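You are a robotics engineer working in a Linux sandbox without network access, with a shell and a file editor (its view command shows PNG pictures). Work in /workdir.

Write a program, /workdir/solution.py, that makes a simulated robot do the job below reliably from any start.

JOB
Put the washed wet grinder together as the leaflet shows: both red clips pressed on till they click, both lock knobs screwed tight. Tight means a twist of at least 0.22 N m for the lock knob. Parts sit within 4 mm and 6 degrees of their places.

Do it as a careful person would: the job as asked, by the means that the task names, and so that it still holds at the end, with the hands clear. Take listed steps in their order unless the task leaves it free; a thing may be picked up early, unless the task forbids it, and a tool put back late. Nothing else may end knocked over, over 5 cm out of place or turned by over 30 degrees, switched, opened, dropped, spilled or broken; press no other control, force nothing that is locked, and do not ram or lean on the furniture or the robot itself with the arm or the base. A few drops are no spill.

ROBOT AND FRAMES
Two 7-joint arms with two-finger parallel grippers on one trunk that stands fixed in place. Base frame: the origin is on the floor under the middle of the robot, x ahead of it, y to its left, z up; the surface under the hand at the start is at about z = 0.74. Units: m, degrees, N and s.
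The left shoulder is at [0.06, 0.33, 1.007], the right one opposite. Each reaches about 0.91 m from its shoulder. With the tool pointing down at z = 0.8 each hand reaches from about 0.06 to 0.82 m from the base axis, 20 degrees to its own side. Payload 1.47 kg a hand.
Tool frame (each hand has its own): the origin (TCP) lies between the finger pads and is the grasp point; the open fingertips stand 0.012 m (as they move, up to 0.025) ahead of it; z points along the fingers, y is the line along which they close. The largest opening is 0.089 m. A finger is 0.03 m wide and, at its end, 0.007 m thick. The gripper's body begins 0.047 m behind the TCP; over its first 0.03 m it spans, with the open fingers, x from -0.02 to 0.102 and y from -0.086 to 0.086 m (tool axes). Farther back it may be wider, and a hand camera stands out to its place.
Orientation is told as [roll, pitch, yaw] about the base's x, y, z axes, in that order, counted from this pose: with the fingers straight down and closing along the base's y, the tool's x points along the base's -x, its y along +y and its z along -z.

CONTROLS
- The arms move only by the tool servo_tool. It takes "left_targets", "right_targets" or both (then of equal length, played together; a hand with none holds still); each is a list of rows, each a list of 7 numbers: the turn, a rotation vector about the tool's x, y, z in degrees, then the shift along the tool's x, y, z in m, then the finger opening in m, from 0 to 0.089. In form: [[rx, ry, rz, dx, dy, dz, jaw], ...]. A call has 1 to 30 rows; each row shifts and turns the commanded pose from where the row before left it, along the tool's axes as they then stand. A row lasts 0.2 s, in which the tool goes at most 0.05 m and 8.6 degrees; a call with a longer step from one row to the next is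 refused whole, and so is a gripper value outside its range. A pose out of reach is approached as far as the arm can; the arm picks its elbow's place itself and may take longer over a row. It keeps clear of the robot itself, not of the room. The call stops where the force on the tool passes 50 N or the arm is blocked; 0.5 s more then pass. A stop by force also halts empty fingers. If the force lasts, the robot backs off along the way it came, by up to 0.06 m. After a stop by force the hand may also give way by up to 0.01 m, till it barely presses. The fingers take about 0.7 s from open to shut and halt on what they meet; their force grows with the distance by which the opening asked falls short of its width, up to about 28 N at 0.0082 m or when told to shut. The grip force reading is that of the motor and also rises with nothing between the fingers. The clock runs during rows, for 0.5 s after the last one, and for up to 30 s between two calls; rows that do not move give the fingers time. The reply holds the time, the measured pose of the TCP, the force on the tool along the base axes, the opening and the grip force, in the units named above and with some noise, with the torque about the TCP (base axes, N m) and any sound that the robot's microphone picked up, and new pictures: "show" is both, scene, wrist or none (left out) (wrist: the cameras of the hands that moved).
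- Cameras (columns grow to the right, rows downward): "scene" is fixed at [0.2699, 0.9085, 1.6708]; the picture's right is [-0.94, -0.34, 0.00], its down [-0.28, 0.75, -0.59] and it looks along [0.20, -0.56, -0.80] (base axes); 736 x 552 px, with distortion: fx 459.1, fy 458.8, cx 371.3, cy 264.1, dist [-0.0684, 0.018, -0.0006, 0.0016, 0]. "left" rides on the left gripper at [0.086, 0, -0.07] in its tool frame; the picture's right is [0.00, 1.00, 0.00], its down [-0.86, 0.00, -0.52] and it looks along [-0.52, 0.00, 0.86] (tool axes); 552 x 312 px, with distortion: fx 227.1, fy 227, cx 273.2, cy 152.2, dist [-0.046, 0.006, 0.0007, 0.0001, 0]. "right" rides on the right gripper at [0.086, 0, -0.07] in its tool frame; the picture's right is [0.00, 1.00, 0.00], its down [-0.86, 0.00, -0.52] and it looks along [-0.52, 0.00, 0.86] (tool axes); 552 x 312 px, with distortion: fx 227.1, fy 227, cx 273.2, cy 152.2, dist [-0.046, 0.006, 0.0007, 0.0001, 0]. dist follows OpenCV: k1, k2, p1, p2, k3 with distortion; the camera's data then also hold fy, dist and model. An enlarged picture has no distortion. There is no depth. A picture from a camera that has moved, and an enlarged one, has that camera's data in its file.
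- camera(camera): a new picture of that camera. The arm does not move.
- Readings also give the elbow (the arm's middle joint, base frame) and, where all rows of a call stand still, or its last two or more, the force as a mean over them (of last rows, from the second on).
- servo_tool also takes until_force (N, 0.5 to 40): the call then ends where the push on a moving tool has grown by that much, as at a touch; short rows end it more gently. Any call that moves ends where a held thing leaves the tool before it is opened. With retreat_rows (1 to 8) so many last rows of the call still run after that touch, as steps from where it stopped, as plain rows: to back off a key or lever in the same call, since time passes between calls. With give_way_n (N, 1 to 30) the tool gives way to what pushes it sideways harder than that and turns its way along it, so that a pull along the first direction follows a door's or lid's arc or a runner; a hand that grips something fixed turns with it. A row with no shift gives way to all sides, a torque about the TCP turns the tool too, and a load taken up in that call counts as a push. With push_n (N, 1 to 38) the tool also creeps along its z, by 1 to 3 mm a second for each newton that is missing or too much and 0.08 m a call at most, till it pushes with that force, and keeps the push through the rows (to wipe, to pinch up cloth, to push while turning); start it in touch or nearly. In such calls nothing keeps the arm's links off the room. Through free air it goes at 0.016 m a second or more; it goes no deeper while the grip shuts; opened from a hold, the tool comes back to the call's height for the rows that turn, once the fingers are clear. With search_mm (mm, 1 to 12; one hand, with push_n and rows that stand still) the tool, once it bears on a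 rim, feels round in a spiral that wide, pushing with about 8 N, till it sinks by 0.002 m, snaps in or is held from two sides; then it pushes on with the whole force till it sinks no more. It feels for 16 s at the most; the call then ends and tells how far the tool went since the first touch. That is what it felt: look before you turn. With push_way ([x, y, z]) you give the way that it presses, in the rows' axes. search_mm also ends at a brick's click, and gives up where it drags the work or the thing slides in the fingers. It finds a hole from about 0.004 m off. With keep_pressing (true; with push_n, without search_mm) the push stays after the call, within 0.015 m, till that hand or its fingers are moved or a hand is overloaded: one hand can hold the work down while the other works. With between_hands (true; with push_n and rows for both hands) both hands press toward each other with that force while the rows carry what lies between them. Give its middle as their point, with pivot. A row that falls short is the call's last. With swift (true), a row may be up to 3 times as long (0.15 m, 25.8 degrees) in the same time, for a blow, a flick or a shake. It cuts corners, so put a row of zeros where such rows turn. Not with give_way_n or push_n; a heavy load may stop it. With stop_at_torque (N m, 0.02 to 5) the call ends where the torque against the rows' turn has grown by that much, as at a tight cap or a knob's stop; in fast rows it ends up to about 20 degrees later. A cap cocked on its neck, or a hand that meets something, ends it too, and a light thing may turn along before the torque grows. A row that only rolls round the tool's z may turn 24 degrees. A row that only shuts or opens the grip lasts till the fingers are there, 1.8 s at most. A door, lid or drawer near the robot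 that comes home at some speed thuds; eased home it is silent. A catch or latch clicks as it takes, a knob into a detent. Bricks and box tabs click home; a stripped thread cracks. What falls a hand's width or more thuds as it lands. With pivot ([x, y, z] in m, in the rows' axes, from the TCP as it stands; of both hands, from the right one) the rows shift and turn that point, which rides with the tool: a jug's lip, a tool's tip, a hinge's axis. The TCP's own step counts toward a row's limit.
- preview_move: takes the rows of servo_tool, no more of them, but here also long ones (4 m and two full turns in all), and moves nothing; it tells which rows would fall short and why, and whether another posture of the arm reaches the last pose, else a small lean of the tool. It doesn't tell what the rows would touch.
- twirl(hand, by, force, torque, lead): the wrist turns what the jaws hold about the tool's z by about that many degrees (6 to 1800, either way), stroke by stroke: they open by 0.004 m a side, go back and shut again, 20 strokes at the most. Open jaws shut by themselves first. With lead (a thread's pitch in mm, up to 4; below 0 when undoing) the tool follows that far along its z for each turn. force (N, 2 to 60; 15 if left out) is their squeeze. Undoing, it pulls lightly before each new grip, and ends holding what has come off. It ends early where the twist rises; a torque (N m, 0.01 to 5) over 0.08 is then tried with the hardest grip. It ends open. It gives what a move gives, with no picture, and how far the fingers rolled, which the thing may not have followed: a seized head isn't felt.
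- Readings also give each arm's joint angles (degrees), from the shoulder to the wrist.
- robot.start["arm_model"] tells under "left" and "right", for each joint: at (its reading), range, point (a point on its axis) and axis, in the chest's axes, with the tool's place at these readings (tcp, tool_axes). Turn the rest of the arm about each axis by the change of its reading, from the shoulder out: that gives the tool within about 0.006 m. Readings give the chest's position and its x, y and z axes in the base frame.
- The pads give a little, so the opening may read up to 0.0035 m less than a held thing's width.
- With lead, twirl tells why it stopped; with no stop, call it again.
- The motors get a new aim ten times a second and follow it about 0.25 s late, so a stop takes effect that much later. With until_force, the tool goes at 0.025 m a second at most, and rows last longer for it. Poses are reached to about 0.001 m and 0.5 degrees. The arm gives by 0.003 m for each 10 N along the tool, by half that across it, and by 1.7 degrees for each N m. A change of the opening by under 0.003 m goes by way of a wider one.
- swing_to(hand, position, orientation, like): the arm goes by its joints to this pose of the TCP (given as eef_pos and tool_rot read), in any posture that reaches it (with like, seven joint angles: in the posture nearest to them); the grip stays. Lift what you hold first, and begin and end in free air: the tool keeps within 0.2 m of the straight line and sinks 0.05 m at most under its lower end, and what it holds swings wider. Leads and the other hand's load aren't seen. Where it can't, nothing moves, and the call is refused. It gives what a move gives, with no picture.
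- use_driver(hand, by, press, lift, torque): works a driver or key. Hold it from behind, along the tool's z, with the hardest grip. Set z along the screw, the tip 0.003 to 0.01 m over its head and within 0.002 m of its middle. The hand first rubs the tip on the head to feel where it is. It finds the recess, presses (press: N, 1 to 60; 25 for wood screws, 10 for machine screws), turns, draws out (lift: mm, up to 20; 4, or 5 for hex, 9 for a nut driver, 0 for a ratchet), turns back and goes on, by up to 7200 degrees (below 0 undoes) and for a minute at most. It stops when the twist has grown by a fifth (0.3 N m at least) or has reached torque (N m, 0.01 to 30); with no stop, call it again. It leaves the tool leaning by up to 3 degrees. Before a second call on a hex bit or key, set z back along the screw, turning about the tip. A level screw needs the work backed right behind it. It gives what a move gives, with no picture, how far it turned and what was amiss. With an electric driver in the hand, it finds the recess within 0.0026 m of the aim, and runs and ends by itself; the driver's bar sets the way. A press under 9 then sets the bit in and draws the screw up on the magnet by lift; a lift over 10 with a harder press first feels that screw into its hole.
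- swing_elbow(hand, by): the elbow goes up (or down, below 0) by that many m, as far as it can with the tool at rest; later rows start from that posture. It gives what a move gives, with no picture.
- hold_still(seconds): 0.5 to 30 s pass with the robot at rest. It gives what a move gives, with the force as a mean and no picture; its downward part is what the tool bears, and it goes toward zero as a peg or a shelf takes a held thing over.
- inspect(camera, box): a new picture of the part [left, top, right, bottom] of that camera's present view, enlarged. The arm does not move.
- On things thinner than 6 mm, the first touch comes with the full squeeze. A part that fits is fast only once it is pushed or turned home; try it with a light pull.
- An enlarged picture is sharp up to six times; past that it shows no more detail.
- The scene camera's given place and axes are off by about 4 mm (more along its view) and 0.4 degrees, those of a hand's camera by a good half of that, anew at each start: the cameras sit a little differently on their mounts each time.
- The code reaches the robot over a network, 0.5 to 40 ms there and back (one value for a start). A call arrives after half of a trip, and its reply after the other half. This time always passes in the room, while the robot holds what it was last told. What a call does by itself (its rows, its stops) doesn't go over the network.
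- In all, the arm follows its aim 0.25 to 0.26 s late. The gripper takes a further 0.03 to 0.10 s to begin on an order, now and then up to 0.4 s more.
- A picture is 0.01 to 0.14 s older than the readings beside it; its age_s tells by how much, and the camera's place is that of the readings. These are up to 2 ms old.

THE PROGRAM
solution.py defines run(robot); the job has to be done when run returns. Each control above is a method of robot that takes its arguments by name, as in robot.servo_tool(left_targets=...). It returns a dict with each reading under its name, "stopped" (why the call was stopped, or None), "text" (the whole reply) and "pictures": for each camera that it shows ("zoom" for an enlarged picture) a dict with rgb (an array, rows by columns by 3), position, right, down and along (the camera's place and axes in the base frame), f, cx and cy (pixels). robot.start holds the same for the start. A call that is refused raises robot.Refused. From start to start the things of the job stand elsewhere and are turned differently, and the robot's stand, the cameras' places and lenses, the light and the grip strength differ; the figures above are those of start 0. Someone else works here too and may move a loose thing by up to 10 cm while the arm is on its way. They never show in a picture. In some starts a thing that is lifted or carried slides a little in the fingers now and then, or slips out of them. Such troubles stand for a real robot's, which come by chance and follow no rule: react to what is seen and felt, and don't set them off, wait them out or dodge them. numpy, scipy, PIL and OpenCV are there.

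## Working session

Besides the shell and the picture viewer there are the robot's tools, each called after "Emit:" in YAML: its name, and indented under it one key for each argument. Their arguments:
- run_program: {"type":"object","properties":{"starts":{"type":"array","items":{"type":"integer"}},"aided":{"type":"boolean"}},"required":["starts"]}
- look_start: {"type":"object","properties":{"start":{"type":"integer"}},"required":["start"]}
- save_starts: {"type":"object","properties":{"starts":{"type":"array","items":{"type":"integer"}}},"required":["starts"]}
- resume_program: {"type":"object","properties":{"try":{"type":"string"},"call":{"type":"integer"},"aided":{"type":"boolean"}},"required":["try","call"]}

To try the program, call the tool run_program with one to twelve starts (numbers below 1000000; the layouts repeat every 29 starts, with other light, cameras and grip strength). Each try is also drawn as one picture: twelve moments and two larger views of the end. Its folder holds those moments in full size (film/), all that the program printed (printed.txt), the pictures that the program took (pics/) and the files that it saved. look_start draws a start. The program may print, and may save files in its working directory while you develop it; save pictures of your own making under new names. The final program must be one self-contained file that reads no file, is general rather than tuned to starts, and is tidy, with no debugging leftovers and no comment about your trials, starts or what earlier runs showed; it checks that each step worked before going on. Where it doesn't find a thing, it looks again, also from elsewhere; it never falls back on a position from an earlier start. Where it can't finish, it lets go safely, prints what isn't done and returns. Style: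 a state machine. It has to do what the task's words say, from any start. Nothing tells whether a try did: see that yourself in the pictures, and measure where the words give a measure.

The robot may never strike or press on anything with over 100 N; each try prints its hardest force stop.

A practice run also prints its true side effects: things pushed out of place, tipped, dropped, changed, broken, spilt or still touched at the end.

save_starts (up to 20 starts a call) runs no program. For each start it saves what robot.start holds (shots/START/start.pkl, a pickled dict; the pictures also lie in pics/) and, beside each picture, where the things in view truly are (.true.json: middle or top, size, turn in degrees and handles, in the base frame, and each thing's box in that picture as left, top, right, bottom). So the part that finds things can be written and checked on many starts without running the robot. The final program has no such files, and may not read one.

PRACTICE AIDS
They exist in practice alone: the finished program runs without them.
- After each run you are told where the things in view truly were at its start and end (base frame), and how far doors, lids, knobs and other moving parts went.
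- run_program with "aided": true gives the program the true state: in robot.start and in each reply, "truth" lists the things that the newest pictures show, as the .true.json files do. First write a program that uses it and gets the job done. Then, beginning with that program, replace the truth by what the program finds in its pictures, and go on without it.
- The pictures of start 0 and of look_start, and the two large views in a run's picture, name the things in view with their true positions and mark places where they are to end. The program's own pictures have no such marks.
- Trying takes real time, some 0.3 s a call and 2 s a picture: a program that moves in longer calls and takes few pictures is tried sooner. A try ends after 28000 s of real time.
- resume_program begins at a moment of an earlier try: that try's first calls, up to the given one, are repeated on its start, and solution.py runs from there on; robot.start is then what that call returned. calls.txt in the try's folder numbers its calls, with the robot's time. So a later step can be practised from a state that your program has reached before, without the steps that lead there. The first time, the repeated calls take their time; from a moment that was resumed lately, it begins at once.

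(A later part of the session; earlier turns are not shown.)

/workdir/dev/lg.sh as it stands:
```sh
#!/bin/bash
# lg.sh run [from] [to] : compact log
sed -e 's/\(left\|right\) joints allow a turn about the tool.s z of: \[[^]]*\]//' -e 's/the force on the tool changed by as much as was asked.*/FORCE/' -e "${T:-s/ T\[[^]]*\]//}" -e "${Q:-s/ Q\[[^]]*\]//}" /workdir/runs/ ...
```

```bash
cd /workdir; cat src/e_bench.py
```

```text
# ---------------------------------------------------------------- room to move

LINK_RADIUS = 0.06
MOST_SLACK = 0.007
SIDE_ROOM = 0.51


def tangled(joints):
    """Whether the wrist is bent backward or turned over."""
    forearm, wrist = np.degrees(joints[4:6])
    return abs(forearm) > 110 or wrist < -25


class Bench:
    """What stands on the worktop, and the ways round it."""

    def __init__(self, rig):
        self.rig = rig
        self.things = [Thing(PEDESTAL, shift(*hand.shoulder[:2], TABLE)) for hand in rig.hands]
        self.places = np.zeros((0, 2))

    @property
    def extent(self):
        """The corners of the part of the worktop that things have been seen on."""
        return self.places.min(0), self.places.max(0)

    def note_places(self):
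        middles = [thing.middle[:2] for thing in self.things if thing.kind is not PEDESTAL]
        self.places = np.r_[self.places, np.reshape(middles, (-1, 2))]

    def all(self, kind):
        return [thing for thing in self.things if thing.kind is kind]

    def one(self, kind):
        return self.all(kind)[0]

    def loose(self, *kinds):
        return [thing for thing in self.things if thing.kind in (kinds or HANDLES) and not thing.support]

    def missing(self):
        """The kinds of which too few have been seen clearly."""
        return [kind for kind in LARGE + SMALL if sum(thing.score > CLEAR for thing in self.all(kind)) < kind.count]

    def shelves(self):
        """The large things on which a dropped part may land, each with the middle of a level top of it."""
        return [(thing, (thing.frame @ top)[:3, 3]) for kind, top in SHELVES for thing in self.all(kind)]

    def ground(self, thing):
        """The point under the thing's middle on the nearest shelf, or else on the worktop."""
        x, y, z = thing.middle
        levels = [top[2] for shelf, top in self.shelves()
                  if shelf is not thing and top[2] < z and shelf.gap([[x, y, top[2] - 4 * MM]], 0.01) < 0]
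        return np.array([x, y, max(levels, default=TABLE)])

    def correct(self, thing, frame):
        """Take a new pose for a thing, and for all that is fitted on it."""
        change = frame @ inverse(thing.frame)
        for rider in self.things:
            if rider.support is thing:
                self.correct(rider, change @ rider.frame)
        thing.frame = frame

    def screens(self, *skip):
        return [(thing.kind.bulk, thing.frame) for thing in self.things if thing not in skip]

    def gap(self, points, skip=(), cap=0.04):
        """The least distance from the points to any thing, or to the side of the work space."""
        low, high = points.min(0), points.max(0)
        side = min(-SIDE_ROOM, self.rig.right.reading("eef_pos")[1] - 0.12, self.places[:, 1].min(initial=0) - 0.17)
        gaps = [cap, low[1] - side]
        for thing in self.things:
            middle, size = thing.middle, np.linalg.norm(thing.kind.high - thing.kind.middle) + cap
            if thing not in skip and (low < middle + size).all() and (high > middle - size).all():
                gaps.append(thing.gap(points, cap))
        return min(gaps)

    def arms_apart(self, hand, joints, other_joints):
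        lines = hand.outline(joints)[:, None] - self.rig.other(hand).outline(other_joints)
        return np.linalg.norm(lines, axis=2).min() - 2 * LINK_RADIUS

    def arm_room(self, hand, joints, other_joints):
        """How much room the arm's links have to spare, from the things and from the other arm."""
        links = hand.links(joints)
        return min((self.arms_apart(hand, joints, other_joints) - 0.042) / 4, (links[:, 0].min() + 0.2) / 4,
                   self.gap(links, self.all(PEDESTAL) + [hand.load], 0.1) - LINK_RADIUS)

    def body(self, hand):
        """Points on the hand and on what it holds, in the tool's frame."""
        parts = list(hand_points(round(hand.width / MM)))
        if hand.load:
            parts.append(apply(hand.load.in_hand, hand.load.kind.bulk.point))
        return np.concatenate(parts)

    def floor(self, hand):
        """The height at which the hand is above any loose part, wherever that may have been put."""
        return max([TABLE] + [thing.top for thing in self.loose() if thing is not hand.load]) + 0.015

    def arch(self, hand, poses, margin):
        """The poses, lifted like a taut string over the floor and over what stands in the way."""
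        body, floor, heights = self.body(hand), self.floor(hand), []
        for frame in poses:
            points = apply(frame, body)
            least = max(0.0, floor - points[:, 2].min())
            lift = next((lift for lift in np.arange(least, 0.45, 0.012)
                         if self.gap(points + lift * UP, [hand.load]) >= margin), None)
            if lift is None:
                return None
            heights.append(frame[2, 3] + lift)
        lifted = [height > frame[2, 3] for height, frame in zip(heights, poses)]
        heights = [max([heights[i]] + [heights[k] for k in (i - 1, i + 1) if 0 <= k < len(poses) and lifted[k]])
                   for i in range(len(poses))]
        for i, k in itertools.combinations(range(len(poses)), 2):
            heights[i:k + 1] = np.maximum(heights[i:k + 1], np.linspace(heights[i], heights[k], k + 1 - i))
        descent = apply(poses[-1], body) + np.arange(0, heights[-1] - poses[-1][2, 3], 0.015)[:, None, None] * UP
        if any(self.gap(points, [hand.load]) < 4 * MM for points in descent):
            return None
        return [raised(frame, height - frame[2, 3]) for height, frame in zip(heights, poses)] + [poses[-1]]

    def legs(self, hand, poses, slack, may_tangle=True):
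        """The poses, cut where the elbow has to be swung up again; None if the arm can't follow them."""
        joints, other_joints, legs = hand.joints, self.rig.other(hand).joints, [[]]
        least = min(-slack, self.arm_room(hand, joints, other_joints) - MM)
        reach = max(REACH, hand.stretch(joints) + 4 * MM)
        twists = np.maximum(np.radians([120, 171]), np.abs(joints[4::2]) + 0.05)
        for count, frame in enumerate(poses):
            joints = hand.solve(frame, joints, reach=reach)
            if joints is None or (np.abs(joints[4::2]) > twists).any():
                return None
            if count > 1 and self.arm_room(hand, joints, other_joints) < least:
                return None
            legs[-1].append(frame)
            level = hand.levelled(joints) if count % 3 == 2 and count < len(poses) - 3 else None
            if level is not None:
                joints = level
                legs.append([])
        return legs if may_tangle or not tangled(joints) else None

    def route(self, hand, goal):
        """A clear way for the hand to the goal, in legs, or None."""
        goal_joints = hand.posture(goal)
        margins = (0.03, 0.0), (0.014, 0.003), (0.009, MOST_SLACK)
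        levels = [True] if hand.load and hand.load.kind is DRUM or min(lean(hand.tool), lean(goal)) > 170 else [True, False]
        for (margin, slack), bulge, level in itertools.product(margins, (0.0, -0.08, 0.07, -0.16), levels):
            poses = self.arch(hand, hand.sweep(goal, goal_joints, bulge, level), margin)
            legs = poses and self.legs(hand, poses, slack, tangled(hand.joints) or tangled(goal_joints))
            if legs:
                return legs
        return None

    def take_route(self, hand, goal):
        hand.raise_elbow()
        for poses in self.route(hand, goal) or ():
            stopped = hand.follow(poses, 0.035 if hand.load else 0.048, 7.0 if hand.load else 8.4)
            if stopped is SHORT:
                return
            if stopped:
                raise Setback(stopped)
            hand.raise_elbow()

    def can_swing(self, hand, goal, goal_joints):
        """Whether a swing is sure to be clear: it keeps within 0.2 m of the straight line and sinks 0.05 m at most."""
        ends, other_joints = np.array([hand.tool[:3, 3], goal[:3, 3]]), self.rig.other(hand).joints
        radius = distance(hand.tool, goal) / 2 + 0.25
        offsets = grid(radius, 0.02).reshape(-1, 3)
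        lowest = ends[:, 2].min() - 0.05 - self.body(hand)[:, 2].max()
        swept = np.r_[ends.mean(0)[:2], lowest] + offsets[np.linalg.norm(offsets, axis=1) < radius]
        rooms = [self.arm_room(hand, joints, other_joints) for joints in np.linspace(hand.joints, goal_joints, 24)]
        return (lowest > self.floor(hand) and self.gap(swept, self.all(PEDESTAL) + [hand.load]) > 0.01
                and min(rooms) > min(rooms[0], 0.0) - MM)

    def unwind(self, hand):
        """Rise, then swing by the joints to a plain posture; tells whether the hand has moved."""
        start, height = hand.tool, TABLE + 0.35 + self.body(hand)[:, 2].max()
        postures = hand.plain_postures(height)
        if not postures or np.abs(postures[0][1] - hand.joints).max() < 0.2 or (hand.load and hand.load.kind is DRUM):
            return False
        climb = height - start[2, 3]
        for rise in (climb, climb / 2, climb / 4) if climb > 0 else ():
            poses = [hand.above(start, share * rise) for share in (0.25, 0.5, 0.75, 1.0)]
            if self.legs(hand, poses, MOST_SLACK):
                hand.follow(poses, 0.03)
                break
        for goal, joints in postures:
            if self.can_swing(hand, goal, joints):
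                with contextlib.suppress(Refusal):
                    hand.swing(goal, joints)
                    return True
        return not hand.is_at(start)

    def has_room(self, hand, goal):
        joints = hand.posture(goal)
        return (joints is not None and self.arm_room(hand, joints, self.rig.other(hand).joints) > -MOST_SLACK
                and self.gap(apply(goal, self.body(hand)), [hand.load]) > 4 * MM)

    def travel(self, hand, goal):
        """Take the hand to the goal, if need be by way of a plain posture; tells whether it got there."""
        for _ in range(4) if not hand.is_at(goal) and self.has_room(hand, goal) else ():
            if tangled(hand.joints):
                self.unwind(hand)
            start = hand.tool
            self.take_route(hand, goal)
            if hand.is_at(goal) or (distance(hand.tool, start) < 0.05 and not self.unwind(hand)):
                break
        return hand.is_at(goal)

    def make_way(self, hand):
        """Park the hand that isn't about to work; where it has no way, the other one is parked first."""
        other = self.rig.other(hand)
        if not self.travel(other, other.park) and self.travel(hand, hand.park):
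            self.travel(other, other.park)


# ---------------------------------------------------------------- grips

class Grip:
    """The tool's pose in a part's frame; the fingers shut across `width` and reach `depth` down beside the part."""

    def __init__(self, frame, width, depth, cost):
        self.frame, self.width, self.depth, self.cost = frame, width, depth, cost


class Handle:
    """Where an upright part is gripped (mm, its own frame): the fingers shut across `width` at `centres`.

    They reach down to `lowest`; `yaws` are the ways the tool may face, `rolls` its turns round a stone's axle."""

    def __init__(self, width, centres, lowest, yaws, rolls=(0,), cost=0.0):
        self.width, self.centres, self.lowest = width * MM, np.array(centres) * MM, lowest * MM
        self.yaws, self.rolls, self.cost = yaws, rolls, cost

    def poses(self, pitch):
        """The tool aims at each centre; where slanting pads would end short of a narrow part's, they go on to cover it."""
        for centre, yaw, roll in itertools.product(self.centres, self.yaws, self.rolls):
            frame, reach = tool_pose((0, 0, 0), yaw, pitch), tip_reach(self.width)
            corners = apply(frame, [[x, 0, reach] for x in (-0.015, 0.015)]) + centre
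            depth = (corners[:, 2].min() - self.lowest) / -frame[2, 2]
            if self.width < 0.025 and depth + reach < 0:
                onward = frame[:3, 2] * [1, 1, 0]
                centre = centre - onward * (depth + reach) / (onward @ onward)
            yield shift(*centre) @ turn("x", roll) @ frame @ shift(z=depth)


ANY_WAY = range(0, 360, 15)
HANDLES = {  # the first one serves for fitting the part, the others only for moving it
    COUPLER: [Handle(56, [(0, 0, 8)], 2.5, ANY_WAY)],
    DRUM: [Handle(6, [(-100.5, 0, 100)], 74, (90, 270))],
    BUSH: [Handle(22, [(0, 0, 7)], 2.5, ANY_WAY)],
    CRADLE: [Handle(20, [(0, 0, 85)], 68, ANY_WAY)],
    STONE: [Handle(56, [(0, 0, 28)], 21.5, (0, 180)), Handle(56, [(0, 0, 28)], 21.5, (0, 180), (-24, -12, 12, 24), 0.5),
            Handle(46, [(0, 0, 28)], 34, (90, 270), cost=1.0)],
    CLIP: [Handle(27, [(-3, 0, 10), (3, 0, 10)], 4.5, (0, 180)), Handle(17, [(0, 0, 10)], 3, (90, 270), cost=0.5)],
    WIPER: [Handle(17.6, [(0, -3, 33)], 20, (90, 270)), Handle(15.8, [(0, 0, 42)], 36.5, (0, 180), cost=6.0)],
    LID: [Handle(39, [(0, 0, 18)], 12, ANY_WAY)],
    ARM: [Handle(40, [(105, 0, 7), (80, 0, 7)], 2.5, (0, 180)), Handle(40, [(128, 0, 7), (55, 0, 7)], 2.5, (0, 180), cost=2.0),
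          Handle(49.6, [(173, -43, 7), (173, 43, 7)], 2.5, (90, 270), cost=6.0)],
    KNOB: [Handle(32, [(0, 0, 14)], 6, ANY_WAY)],
}
PITCHES = ((0,), (12, -12), (24, -24), (34, -34), (44, -44))


@functools.lru_cache(maxsize=None)
def upright_grips(kind, handles=None, tiers=None):
    """The grips by the first so many handles, at the first so many tiers of pitch."""
    return [Grip(frame, handle.width, kind.high[2] - handle.lowest, 0.8 * tier + handle.cost)
            for handle in HANDLES[kind][:handles] for tier, group in enumerate(PITCHES[:tiers])
            for pitch in group for frame in handle.poses(pitch)]


def pinch(kind, before, after, yaw, pitch, cost):
    """A grip on a part resting at `before` that lets it be set down as at `after`, and the pose to let go at; or None.

    A wiper may be caught askew, since that only turns it about its own length."""
    before, after = turn("z", yaw) @ before, turn("z", yaw) @ after
    points, axes = apply(before, kind.look.point), tool_pose((0, 0, 0), 0, pitch)[:3, :3]
    across, askew = points[:, 1], 4 * MM if kind is WIPER else 0.05 * MM
    tips = apply(before, kind.middle) * [1, 0, 0] + [[x, 0, z] for x in np.arange(-0.024, 0.025, 1.5 * MM)
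                                                     for z in np.arange(0, 0.04, MM)]
    corners = tips[:, None] + np.outer([-0.015, 0.015], axes[:, 0])
    drop = np.maximum(0, 2.4 * MM - apply(after @ inverse(before), corners)[..., 2].min(1))
    aside, _, behind = np.moveaxis((tips[:, None] - points) @ axes, 2, 0)
    caught = (np.abs(aside) < 0.016) & (behind > -MM)
    low, high = np.where(caught, across, 1).min(1), np.where(caught, across, -1).max(1)
    bite = np.minimum(*((behind * (np.abs(aside) < 0.013) * (np.abs(across - edge[:, None]) < askew)).max(1)
                        for edge in (low, high)))
    off_centre = np.abs((apply(before, kind.middle) - tips) @ axes[:, 0])
    sound = (bite > 5 * MM) & (drop < 0.01) & (corners[..., 2].min(1) > 2.4 * MM) & (high - low > 0.011)
    best = np.argmax(sound - np.abs(bite - 0.018) - 0.2 * off_centre - 2 * drop)
    if not sound[best]:
        return None
    width, tip = high[best] - low[best], tips[best] + [0, (low[best] + high[best]) / 2, 0]
    frame = inverse(before) @ pose(tip, axes) @ shift(z=-tip_reach(width))
    return Grip(frame, width, points[:, 2].max() - corners[best, :, 2].min(), cost), raised(after, drop[best])


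def swinging_pinches(kind, tilt, rolls):
    """Pinches that swing a fallen part up by as much as a quarter turn.

    The tool leans one way at first and the other way at last, less far to the side of its camera."""
    swing = tilt - 90 if tilt > 130 else min(tilt, 90)
    return list(filter(None, (pinch(kind, kind.resting(tilt, roll), kind.resting(tilt - swing, roll), yaw, share * swing, cost)
                              for roll in rolls for yaw, share, cost in ((0, 0.58, 0.0), (180, -0.42, 2.0)))))


def level_grips(kind, rest):
    """Grips for moving a fallen part as it lies."""
    found = (pinch(kind, rest, rest, yaw, pitch, 0.8 * tier + 0.5 * (yaw % 180 > 0))
             for tier, group in enumerate(PITCHES) for pitch in group for yaw in range(0, 360, 90))
    return [grip for grip, _ in filter(None, found)]


# ---------------------------------------------------------------- planning

IMPOSSIBLE = math.inf
RELEASE = 0.008
HOVER = 0.022
HANGING = 58.0
FALLEN = 30.0
DEAR = 8.0


def alike(kind, frame):
    """The poses in which a part looks the same."""
    return [frame @ turn("z", angle) for angle in range(0, 360, kind.period or 15)]


class Move:
    """One part taken by one hand from where it lies to a target pose."""

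    def __init__(self, cost, hand, thing, grip, opening, target):
        self.cost, self.hand, self.thing, self.grip = cost, hand, thing, grip
        self.opening, self.origin, self.target = opening, thing.frame, target


def cheapest(moves):
    return min(filter(None, moves), key=lambda move: move.cost, default=None)


class Planner:
    """Chooses hands, grips and places."""

    def __init__(self, bench):
        self.bench, self.rig = bench, bench.rig
        self.parked = {hand: hand.posture(hand.park) for hand in self.rig.hands}
        self.movers = dict.fromkeys(self.rig.hands, 2.5)
        self.failed = []

    def arm_cost(self, hand, tool, rise):
        """The cost of the arm's posture with the tool at this pose, and straight above it."""
        cost, parked = 0.0, self.parked[self.rig.other(hand)]
        for frame in (tool, raised(tool, rise)):
            joints = hand.posture(frame)
            if joints is None or abs(joints[6]) > math.radians(153):
                return IMPOSSIBLE
            degrees, room = np.abs(np.degrees(joints)), self.bench.arm_room(hand, joints, parked)
            if room < -MOST_SLACK / 2:
                return IMPOSSIBLE
            cost = max(cost, (room < 0) * (12 - room / MM)
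                       + (max(0, degrees[6] - 120) / 30) ** 2 + (max(0, degrees[3] - 158) / 12) ** 2
                       + (max(0, 62 - degrees[3]) / 14) ** 2 + (max(0, degrees[4] - 50) / 30) ** 2
                       + (max(0, 10 - math.degrees(joints[5])) / 25) ** 2
                       + (max(0, 0.07 - self.bench.arms_apart(hand, joints, parked)) / 0.02) ** 2)
        return cost

    def hand_cost(self, tool, openings, thing, frame):
        """The cost of how near the hand comes to things, with `thing` standing at `frame`, and of a poor view."""
        tips, rest = (apply(tool, np.concatenate(points))
                      for points in zip(*(hand_points(round(opening / MM)) for opening in openings)))
        tips, rest = (np.r_[points, points + 0.018 * UP] for points in (tips, rest))
        tip_gap = self.bench.gap(tips, [thing], 0.012)
        rest_gap = min(self.bench.gap(rest, [thing], 0.02), Thing(thing.kind, frame).gap(apply(tool, PALM), 0.02),
                       rest[:, 2].min() - TABLE)
        if tip_gap < 1.2 * MM or rest_gap < 3.5 * MM or tips[:, 2].min() < TABLE + 1.5 * MM:
            return IMPOSSIBLE
        slant = 180 - lean(tool @ CAMERA)
        return (max(0, 0.01 - tip_gap) / 0.005) ** 2 + (max(0, 0.016 - rest_gap) / 0.007) ** 2 + max(0, slant - 35) / 15

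    def history_cost(self, hand, tool):
        """A hand that has failed costs more, and most with a grip like the one that it failed with."""
        return sum(1 + 2 * (angle_between(tool, tried) < 40) for other, tried in self.failed if other is hand)

    def pick_cost(self, hand, thing, grip):
        """The cost of taking the thing with this grip, and the best opening."""
        tool, width = thing.frame @ grip.frame, grip.width
        cost = self.arm_cost(hand, tool, 0.07) + self.history_cost(hand, tool)
        if cost == IMPOSSIBLE:
            return cost, None
        return min((cost + extra + self.hand_cost(tool, (width, width + spare), thing, thing.frame), width + spare)
                   for spare, extra in ((0.018, 0.0), (0.009, 0.6)))

    def put_cost(self, hand, thing, grip, target, rise):
        tool, openings = target @ grip.frame, (grip.width, grip.width + RELEASE)
        cost = self.arm_cost(hand, tool, rise)
        return cost if cost == IMPOSSIBLE else cost + self.hand_cost(tool, openings, thing, target)

    def best_move(self, hands, thing, grips, targets, rise):
        """The best way to take the thing to any of the target poses, or None; `hands` maps each to its cost."""
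        def outlay(way):
            return hands[way[0]] + way[1].cost

        best, least, puts = None, IMPOSSIBLE, {}
        for start, ways in itertools.groupby(sorted(itertools.product(hands, grips), key=outlay), outlay):
            picks = [(*self.pick_cost(hand, thing, grip), hand, grip) for hand, grip in ways if start < least]
            for (cost, opening, hand, grip), target in itertools.product(sorted(picks, key=lambda pick: pick[0]), targets):
                if start + cost < least:
                    key = (hand, grip.width, *np.round(target @ grip.frame, 3).flat)
                    if key not in puts:
                        puts[key] = self.put_cost(hand, thing, grip, target, rise)
                    total = start + cost + puts[key] + angle_between(thing.frame, target) / 600
                    if total < least:
                        best, least = Move(total, hand, thing, grip, opening, target), total
        return best

    def fitting(self, fitters, thing, seat, targets, tiers=4):
        """The best move that takes the thing straight to a seat, or None."""
        if thing.kind is DRUM:
            return self.rolling_move(fitters, thing, targets)
        grips = upright_grips(thing.kind, 1, 1 if seat.thread else tiers)
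        return self.best_move(fitters, thing, grips, targets, seat.entry + 0.014)

    def free_spots(self, thing):
        """Places among the parts with room round them, those in easy reach of both hands first."""
        low, high = self.bench.extent
        spots = [np.array([x, y, TABLE]) for x in np.arange(low[0] + 0.02, high[0], 0.025)
                 for y in np.arange(low[1], high[1], 0.025)]
        ring = np.c_[circle(thing.kind.radius, count=12), np.full(12, 0.005)]
        ring = np.r_[ring, ring * [0.5, 0.5, 1], [[0, 0, 0.005]]]
        ranked = []
        for spot in spots:
            room = self.bench.gap(spot + ring, [thing], 0.07)
            strain = sum((np.linalg.norm((spot - hand.shoulder)[:2]) - 0.48) ** 2 for hand in self.rig.hands)
            if room > 0.02 and spot[0] - thing.kind.radius > low[0] - 0.02:
                ranked.append((30 * strain + 20 * (0.07 - room), spot))
        kept = []
        for _, spot in sorted(ranked, key=lambda item: item[0]):
            if all(np.linalg.norm(spot - other) > 0.05 for other in kept):
                kept.append(spot)
        return kept[:8]

    def relay(self, thing, rest, move_on, move_to):
        """A move (from `move_to`) that rests the thing at a free spot where `move_on` finds its next move, or None."""
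        kind, origin, best = thing.kind, thing.frame, None
        angles = range(0, 360 if lean(rest) > FALLEN else kind.period or 1, 45)
        for spot in self.free_spots(thing):
            for staged in turned(kind, spot, angles, rest):
                thing.frame = staged
                onward = move_on()
                thing.frame = origin
                move = onward and (best is None or onward.cost < best.cost) and move_to(staged)
                if move:
                    move.cost += onward.cost
                    best = cheapest([best, move])
            if best:
                return best
        return None

    def staging(self, fitters, thing, seat, targets):
        """A move to a free spot from which an upright thing can be taken on to a seat, or None."""
        def move_to(staged):
            if thing.kind is DRUM:
                return self.rolling_move(self.movers, thing, alike(DRUM, staged))
            return self.best_move(self.movers, thing, upright_grips(thing.kind), alike(thing.kind, staged), 0.04)

        return self.relay(thing, np.eye(4), lambda: self.fitting(fitters, thing, seat, targets, 2), move_to)

    def righting(self, thing):
        """A move that stands a fallen thing up, or lays an overturned one on its side; else one that turns it to suit."""
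        kind, tilt = thing.kind, lean(thing.frame)
        roll = math.degrees(math.atan2(thing.frame[2, 1], -thing.frame[2, 0]))
        pinches = swinging_pinches(kind, tilt, range(0, 360, 90) if tilt > 170 else [roll])
        spots = self.free_spots(thing)

        def swing():
            moves = (cheapest(self.best_move(self.movers, thing, [grip], turned(kind, spot, range(0, 360, 30), after), 0.04)
                              for grip, after in pinches) for spot in spots)
            return next(filter(None, moves), None)

        direct = swing()
        if direct and direct.cost < DEAR + 4:
            return direct
        rest = kind.resting(tilt, roll)
        grips = level_grips(kind, rest)
        return cheapest([direct, self.relay(thing, rest, swing,
                                            lambda staged: self.best_move(self.movers, thing, grips, [staged], 0.04))])

    def clearing(self, thing):
        """A move that takes the loose part nearest to the thing away to a free spot, or None."""
        points = apply(thing.frame, thing.kind.bulk.point)
        gaps = {other: other.gap(points, 0.05) for other in self.bench.loose()
                if other is not thing and other.kind is not DRUM and lean(other.frame) < FALLEN}
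        for other in sorted((other for other in gaps if gaps[other] < 0.05), key=gaps.get):
            spots = [spot for spot in self.free_spots(other) if np.linalg.norm(spot - thing.middle) > other.kind.radius + 0.1]
            targets = [frame for spot in spots[:3] for frame in turned(other.kind, spot, range(0, 360, 60))]
            move = self.best_move(self.movers, other, upright_grips(other.kind), targets, 0.04)
            if move:
                return move
        return None

    def rolling_cost(self, hand, drum, frame, grip):
        """The cost of rolling the drum over its edge between standing at `frame` and hanging from the hand."""
        edge = apply(frame, [0.104, 0, -0.02])
        if edge[2] < TABLE:
            borne = edge[0] > self.bench.extent[0][0] - 0.02
        else:
            base = self.bench.one(BASE)
            borne = BASE.bulk.holds(apply(inverse(base.frame), [edge]), -0.011)[0]
        cost = self.hand_cost(frame @ grip.frame, (0.004, 0.024), drum, frame) if borne else IMPOSSIBLE
        for angle in np.linspace(0, HANGING, 4):
            if cost < IMPOSSIBLE:
                points = apply(tipped(frame, angle), DRUM.bulk.point)
                points = points[(points[:, 2] > frame[2, 3] + 0.025) | (edge[2] < TABLE)]
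                gap = self.bench.gap(points, [drum, self.bench.one(COUPLER)], 0.025)
                cost += IMPOSSIBLE if angle and gap < 0.004 else ((0.025 - gap) / 0.02) ** 2
                cost += self.arm_cost(hand, tipped(frame, angle) @ grip.frame, 0.1) / 4
        return cost

    def rolling_move(self, hands, drum, targets):
        """The drum is too heavy to be held level by friction, so it is rolled up, carried hanging and rolled down."""
        moves = []
        for hand, grip in itertools.product(hands, upright_grips(DRUM, 1, 1)):
            ups = [(self.rolling_cost(hand, drum, frame, grip) + self.history_cost(hand, frame @ grip.frame), frame)
                   for frame in alike(DRUM, drum.frame)]
            downs = [(self.rolling_cost(hand, drum, on_foot(target), grip), target) for target in targets]
            for (up, origin), (down, target) in itertools.product(ups, downs):
                if up + down < IMPOSSIBLE:
                    cost = hands[hand] + up + down + angle_between(origin, target) / 200
                    moves.append(Move(cost, hand, drum, grip, 0.024, target))
                    moves[-1].origin = origin
        return cheapest(moves)


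def on_foot(target):
    """Where the drum would stand on its foot; on the coupler it sits a little higher."""
    return raised(target, -3 * MM) if target[2, 3] > TABLE + 0.04 else target
```

```bash
cd /workdir; for s in 49 74 79 92 93; do echo "--- $s"; ls -la runs/032_start$s | head -12; wc -l runs/032_start$s/log.txt; tail -4 runs/032_start$s/log.txt | cut -c1-260; done; ls -d runs/*_start{30,32,41,42,66} 2>/dev/null
```

```text
--- 49
total 164
drwxr-xr-x   4 agent agent   4096 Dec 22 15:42 .
drwxr-xr-x 126 agent agent   4096 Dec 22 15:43 ..
drwxr-xr-x   2 agent agent   4096 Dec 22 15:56 .link
-rw-r--r--   1 agent agent  10626 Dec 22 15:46 log.txt
drwxr-xr-x   2 agent agent   4096 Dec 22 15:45 pics
-rw-r--r--   1 agent agent      0 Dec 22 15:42 printed.txt
-rw-r--r--   1 agent agent 135201 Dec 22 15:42 solution.py
111 runs/032_start49/log.txt
  91 t100 servo l n6  p[446.1 128.0 250.2] F[-0.7 0.7 0.1] T[0.0 0.0 2.0] w88.7 g0 Q[14.5 -7.4 12.4 121.0 1.7 66.0 -148.1] 
  92 t101 servo l n1  p[445.8 127.7 249.6] F[-0.1 0.2 0.6] T[0.0 -1.0 2.0] w88.7 g0 Q[14.6 -7.4 12.4 121.1 1.7 66.0 -148.1] 
 calibrate 1.3s True [0.43 0.81 0.82 0.9  0.47 0.83 0.45 0.83 0.82 0.81 0.36 0.81] mount [2.2 -0.8 2.0][-0.0 -0.1 0.1] base [498.8 129.9 0.1] h-90.0 l0.0 
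  95 t107 servo l n23  p[328.7 549.0 360.6] F[0.5 0.4 0.3] T[-2.0 1.0 -1.0] w88.7 g0 Q[-27.9 -25.3 -8.6 119.0 -3.5 86.0 -35.5] 
--- 74
total 168
drwxr-xr-x   4 agent agent   4096 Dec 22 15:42 .
drwxr-xr-x 126 agent agent   4096 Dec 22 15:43 ..
drwxr-xr-x   2 agent agent   4096 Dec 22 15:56 .link
-rw-r--r--   1 agent agent  13058 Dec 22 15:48 log.txt
drwxr-xr-x   2 agent agent   4096 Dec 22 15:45 pics
-rw-r--r--   1 agent agent      0 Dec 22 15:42 printed.txt
-rw-r--r--   1 agent agent 135201 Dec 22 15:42 solution.py
129 runs/032_start74/log.txt
== take #4 n119 real 202 cpu 18
  120 t137 servo r n7 {'until_force': 7} p[285.3 335.9 27.1] F[0.3 -0.1 0.4] T[-3.0 0.0 0.0] w74.3 g0 Q[63.4 55.8 15.6 70.4 -28.4 49.6 62.1] 
  121 t139 servo r n1  p[285.3 335.7 27.3] F[0.1 -0.5 -0.1] T[-4.0 -1.0 0.0] w55.4 g24 Q[63.4 55.7 15.6 70.4 -28.4 49.6 62.1] 
  122 t139 servo r n1  p[285.3 335.7 27.3] F[0.6 -0.3 -1.2] T[0.0 -1.0 -1.0] w55.4 g24 Q[63.4 55.7 15.6 70.4 -28.4 49.6 62.1] 
--- 79
total 168
drwxr-xr-x   4 agent agent   4096 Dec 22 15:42 .
drwxr-xr-x 126 agent agent   4096 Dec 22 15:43 ..
drwxr-xr-x   2 agent agent   4096 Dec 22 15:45 .link
-rw-r--r--   1 agent agent  12780 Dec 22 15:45 log.txt
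drwxr-xr-x   2 agent agent   4096 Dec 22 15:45 pics
-rw-r--r--   1 agent agent      0 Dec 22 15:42 printed.txt
-rw-r--r--   1 agent agent 135201 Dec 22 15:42 solution.py
128 runs/032_start79/log.txt
  117 t124 swing r n0 {'by': 0.15} p[327.4 -380.0 399.9] F[-0.3 0.2 0.1] T[2.0 -3.0 -1.0] w88.6 g0 Q[5.5 -38.4 -9.6 121.4 -5.9 96.5 -2.6] right hand out of reach, approached as far as the arm can: row 1
  118 t124 servo l n1  p[330.9 549.8 360.6] F[0.1 -0.4 -0.2] T[2.0 1.0 -1.0] w74.2 g0 Q[-26.7 -25.3 -9.4 119.0 -4.2 85.8 -34.7] 
  119 t128 servo l n13  p[326.3 381.9 108.1] F[-0.4 0.8 0.9] T[-2.0 -4.0 0.0] w74.2 g0 Q[-2.9 -29.8 -9.3 165.5 -6.5 44.2 -85.3] 
  120 t128 servo l n1  p[326.3 382.0 108.3] F[1.0 0.3 -0.7] T[1.0 3.0 -1.0] w74.2 g0 Q[-3.0 -29.9 -9.2 165.5 -6.5 44.2 -85.3] 
--- 92
total 164
drwxr-xr-x   4 agent agent   4096 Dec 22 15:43 .
drwxr-xr-x 126 agent agent   4096 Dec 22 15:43 ..
drwxr-xr-x   2 agent agent   4096 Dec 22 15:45 .link
-rw-r--r--   1 agent agent   9766 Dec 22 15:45 log.txt
drwxr-xr-x   2 agent agent   4096 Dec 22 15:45 pics
-rw-r--r--   1 agent agent      0 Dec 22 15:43 printed.txt
-rw-r--r--   1 agent agent 135201 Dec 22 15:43 solution.py
94 runs/032_start92/log.txt
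  97 t101 servo r n14  p[470.8 -15.6 310.3] F[0.0 -0.4 0.6] T[-2.0 -2.0 4.0] w88.7 g0 Q[13.1 -14.4 23.1 129.4 10.5 33.2 -7.4] 
  98 t102 servo r n1  p[470.9 -15.5 310.5] F[0.0 -0.5 0.2] T[1.0 0.0 3.0] w88.7 g0 Q[13.2 -14.4 23.0 129.4 10.5 33.2 -7.5] 
  100 t104 servo r n6  p[476.3 150.8 266.6] F[-0.1 -0.4 0.7] T[0.0 -1.0 -2.0] w88.7 g0 Q[20.7 13.2 30.2 108.7 -12.5 29.2 8.5] 
  101 t105 servo r n1  p[476.3 150.4 266.6] F[-0.6 -0.3 -0.2] T[-4.0 -3.0 -2.0] w88.7 g0 Q[20.6 13.1 30.2 108.8 -12.4 29.1 8.5] 
--- 93
total 164
drwxr-xr-x   4 agent agent   4096 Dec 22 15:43 .
drwxr-xr-x 126 agent agent   4096 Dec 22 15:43 ..
drwxr-xr-x   2 agent agent   4096 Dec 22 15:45 .link
-rw-r--r--   1 agent agent   8500 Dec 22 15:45 log.txt
drwxr-xr-x   2 agent agent   4096 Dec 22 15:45 pics
-rw-r--r--   1 agent agent      0 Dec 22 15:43 printed.txt
-rw-r--r--   1 agent agent 135201 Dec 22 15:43 solution.py
82 runs/032_start93/log.txt
  80 t87 servo l n9  p[534.5 57.6 336.4] F[-0.8 -0.9 -0.2] T[1.0 -1.0 2.0] w88.6 g0 Q[14.6 14.5 18.5 81.6 -4.6 84.4 -145.9] 
  81 t87 servo l n1  p[534.7 57.9 336.3] F[-0.8 0.0 0.9] T[0.0 0.0 -1.0] w88.6 g0 Q[14.6 14.5 18.4 81.6 -4.6 84.4 -145.9] 
  83 t89 servo l n6  p[501.5 214.3 251.0] F[0.2 -0.3 -0.6] T[-2.0 -1.0 1.0] w88.6 g0 Q[4.0 -3.5 10.4 116.8 0.8 66.7 -147.2] 
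  84 t90 servo l n1  p[501.7 214.0 251.2] F[-0.8 0.5 0.0] T[0.0 0.0 -2.0] w88.6 g0 Q[4.1 -3.4 10.4 116.7 0.7 66.7 -147.1] 
runs/025_start30
runs/025_start32
runs/027_start41
runs/027_start42
runs/027_start66
```

```bash
cd /workdir; W=200 dev/lg.sh 032_start76 395 470
```

```text
== settle #53 n323 real 1284 cpu 74
== release #54 n323 real 1284 cpu 74
  324 t448 servo l n1  p[448.9 130.2 157.7] F[-0.2 -0.3 0.0] w63.9 g0 
  325 t451 servo l n10 {'until_force': 10} p[448.5 130.8 203.0] F[-1.0 0.5 1.1] w63.9 g0 
  326 t453 servo l n4  p[449.1 130.5 232.9] F[0.0 -0.4 -0.2] w63.9 g0 
 left at [448.9 130.7 114.0] h90.2 l0.3 off [0.9 -0.5 -0.6][-0.1 -0.1 0.1]
== verify #55 n326 real 1291 cpu 74
  327 t454 servo l n1  p[449.1 130.6 232.7] F[0.5 0.4 -0.1] w63.9 g0 
 measure_fitted 0.1s [0.66] [448.6 130.2 113.1] h90.3 l0.5 
== choose #56 n328 real 1293 cpu 74
 PLAN 0s roller stone right cost 6.4 pitch 0  from [464.6 -417.8 -0.0] h16.5 l0.0 to [448.3 227.8 114.6] h-90.0 l0.1
== approach #57 n328 real 1293 cpu 74
  329 t457 servo l n11  p[417.7 446.6 339.9] F[-1.5 0.1 -0.3] w63.9 g0 
  330 t458 swing l n0 {'by': 0.15} p[418.1 446.2 339.7] F[-0.5 0.3 0.1] w63.9 g0 left hand out of reach, approached as far as the arm can: row 1
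  331 t460 servo l n6  p[330.5 550.4 359.4] F[-0.3 0.3 -0.5] w63.9 g0 
  332 t462 swing l n0 {'by': 0.15} p[330.8 550.2 359.1] F[-0.5 1.2 -0.2] w63.9 g0 left hand out of reach, approached as far as the arm can: row 1
  333 t463 servo r n1  p[331.7 -381.2 400.4] F[0.0 0.2 0.8] w29.6 g0 
  334 t464 servo r n4  p[377.6 -393.2 316.6] F[0.2 0.5 -0.4] w29.6 g0 
  335 t466 servo r n6  p[465.8 -417.6 150.5] F[-0.8 0.0 -0.2] w29.6 g0 
  336 t468 servo r n1  p[465.7 -417.6 150.7] F[-0.1 -0.7 0.6] w73.5 g0 
 sight_closely 0.1s roller stone 0.56 q0.56 m0.5 s1.00 [464.5 -416.5 0.0] h16.3 l0.0 
  338 t471 servo r n13 {'until_force': 7} p[465.8 -416.8 90.1] F[-1.1 -0.2 -0.4] w73.5 g0 
  339 t472 servo r n1  p[465.8 -416.8 90.5] F[0.0 -0.9 0.1] w73.5 g0 
 sight_closely 0.1s roller stone 0.55 q0.55 m1.5 s1.00 [464.1 -416.5 0.0] h16.2 l0.0 
== take #58 n340 real 1312 cpu 75
  341 t476 servo r n12 {'until_force': 7} p[464.3 -416.6 44.3] F[-0.2 0.8 -0.9] w73.5 g0 
  342 t477 servo r n1  p[464.3 -416.5 44.4] F[0.2 0.7 1.2] w55.5 g28 
  343 t478 servo r n1  p[464.3 -416.5 44.4] F[0.5 -1.2 -0.3] w55.5 g28 
 measure_grip 0.0s [463.8 -416.3 0.1] h16.2 l0.0 
== lift #59 n344 real 1320 cpu 75
  345 t480 servo r n4  p[463.2 -416.2 69.5] F[-0.1 0.0 -4.0] w55.5 g28 
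== carry #60 n345 real 1322 cpu 75
  346 t485 servo r n13  p[464.8 -415.6 394.8] F[-0.5 -0.1 -2.1] w55.5 g28 
  347 t486 servo r n1  p[465.5 -415.5 394.2] F[-0.4 -0.2 -3.5] w55.5 g28 
!! SETBACK there is no way to carry the roller stone
== recover #61 n347 real 1335 cpu 77
  348 t488 servo r n3  p[465.4 -415.6 394.2] F[0.3 0.8 -2.9] w55.5 g28 
  349 t490 servo r n6 {'until_force': 15} p[465.0 -415.2 423.0] F[0.5 0.7 -2.7] w55.5 g28 
== carry #62 n349 real 1339 cpu 77
  350 t493 servo r n11  p[465.4 -416.6 113.0] F[1.3 -0.4 -2.5] w55.5 g28 
== set_down #63 n350 real 1344 cpu 77
  351 t496 servo r n10 {'until_force': 6} p[463.8 -417.5 66.0] F[0.5 -0.8 -4.0] w55.5 g28 
  352 t498 servo r n12 {'until_force': 6} p[463.3 -416.6 44.5] F[-0.2 -0.9 -2.8] w55.5 g27 stopped in row 10 (right hand): FORCE
== release #64 n352 real 1350 cpu 77
  353 t499 servo r n1  p[463.4 -416.5 44.6] F[-0.2 0.8 0.1] w64.3 g0 
  354 t502 servo r n10 {'until_force': 10} p[463.9 -417.1 89.8] F[-0.3 0.9 0.5] w64.3 g0 
  355 t504 servo r n4  p[463.6 -416.2 119.9] F[-0.2 0.7 1.0] w64.3 g0 
 left at [462.8 -416.6 0.2] h16.2 l0.2 off [-1.1 0.0 0.1][0.0 -0.1 -0.0]
== check_spot #65 n355 real 1356 cpu 77
 sight_closely 0.1s roller stone 0.58 q0.58 m0.8 s1.00 [463.3 -416.9 0.1] h16.2 l0.0 
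== choose #66 n356 real 1357 cpu 77
== review #67 n356 real 1357 cpu 77
  357 t506 servo r n9  p[330.3 -380.2 400.9] F[-0.3 -0.2 -0.2] w64.3 g0 
  358 t508 swing l n0 {'by': 0.15} p[330.8 550.3 359.1] F[0.1 -1.0 -0.3] w63.9 g0 left hand out of reach, approached as far as the arm can: row 1
  359 t510 servo l n11  p[416.7 146.6 380.6] F[-1.0 -0.6 0.0] w63.9 g0 
  360 t512 servo l n1  p[416.8 146.5 380.8] F[0.4 -0.2 -0.5] w63.9 g0 
  361 t513 servo l n1  p[416.8 146.5 380.8] F[0.3 -0.8 -0.3] w88.9 g0 
  363 t517 servo l n14  p[403.1 42.7 362.2] F[-0.5 -0.3 0.3] w88.9 g0 
  364 t518 servo l n1  p[403.1 43.0 362.3] F[-0.6 -0.3 0.3] w88.9 g0 
  365 t519 servo l n1  p[403.1 43.0 362.3] F[-0.8 0.0 0.4] w88.9 g0 
  367 t524 servo l n24  p[495.0 221.7 362.5] F[0.1 0.3 0.5] w88.9 g0 
  368 t525 servo l n1  p[495.0 221.5 362.5] F[-0.5 -0.2 0.6] w88.9 g0 
  369 t526 servo l n1  p[495.0 221.5 362.5] F[-0.4 0.6 0.5] w88.9 g0 
 find_again 0.1s [0.52 0.43 0.42 0.52 0.44 0.43] grinder base [449.0 179.0 0.4] h-90.0 l0.0 views 3
 find_again 2.0s [0.46 0.41 0.48 0.45 0.4  0.48] roller cradle [448.3 178.8 120.6] h90.0 l0.1 views 3
== choose #68 n370 real 1386 cpu 80
 PLAN 2s roller stone right cost 7.3 pitch 12 RELAY from [463.3 -416.9 0.1] h16.2 l0.0 to [387.4 -142.8 0.0] h90.0 l0.0
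== approach #69 n370 real 1387 cpu 81
  371 t533 servo l n9  p[372.1 518.2 360.7] F[0.7 -0.2 -1.1] w88.9 g0 
  372 t535 swing l n0 {'by': 0.15} p[371.8 518.4 361.0] F[0.3 -0.1 -0.4] w88.9 g0 left hand out of reach, approached as far as the arm can: row 1
  373 t536 servo l n3  p[330.2 549.8 359.5] F[0.3 -0.2 -0.2] w88.9 g0 
  374 t537 servo r n1  p[330.5 -380.1 400.7] F[-0.4 -0.3 -0.6] w64.3 g0 
  375 t542 servo r n22  p[465.4 -420.2 148.6] F[-0.7 -0.4 0.9] w64.3 g0 
  376 t544 servo r n1  p[465.2 -420.1 148.8] F[1.0 0.7 0.0] w74.0 g0 
 sight_closely 0.2s roller stone 0.51 q0.51 m0.8 s1.00 [464.2 -416.2 0.1] h16.2 l0.0 
  378 t547 servo r n12 {'until_force': 7} p[465.6 -419.7 89.8] F[0.7 0.2 0.0] w74.0 g0 
```

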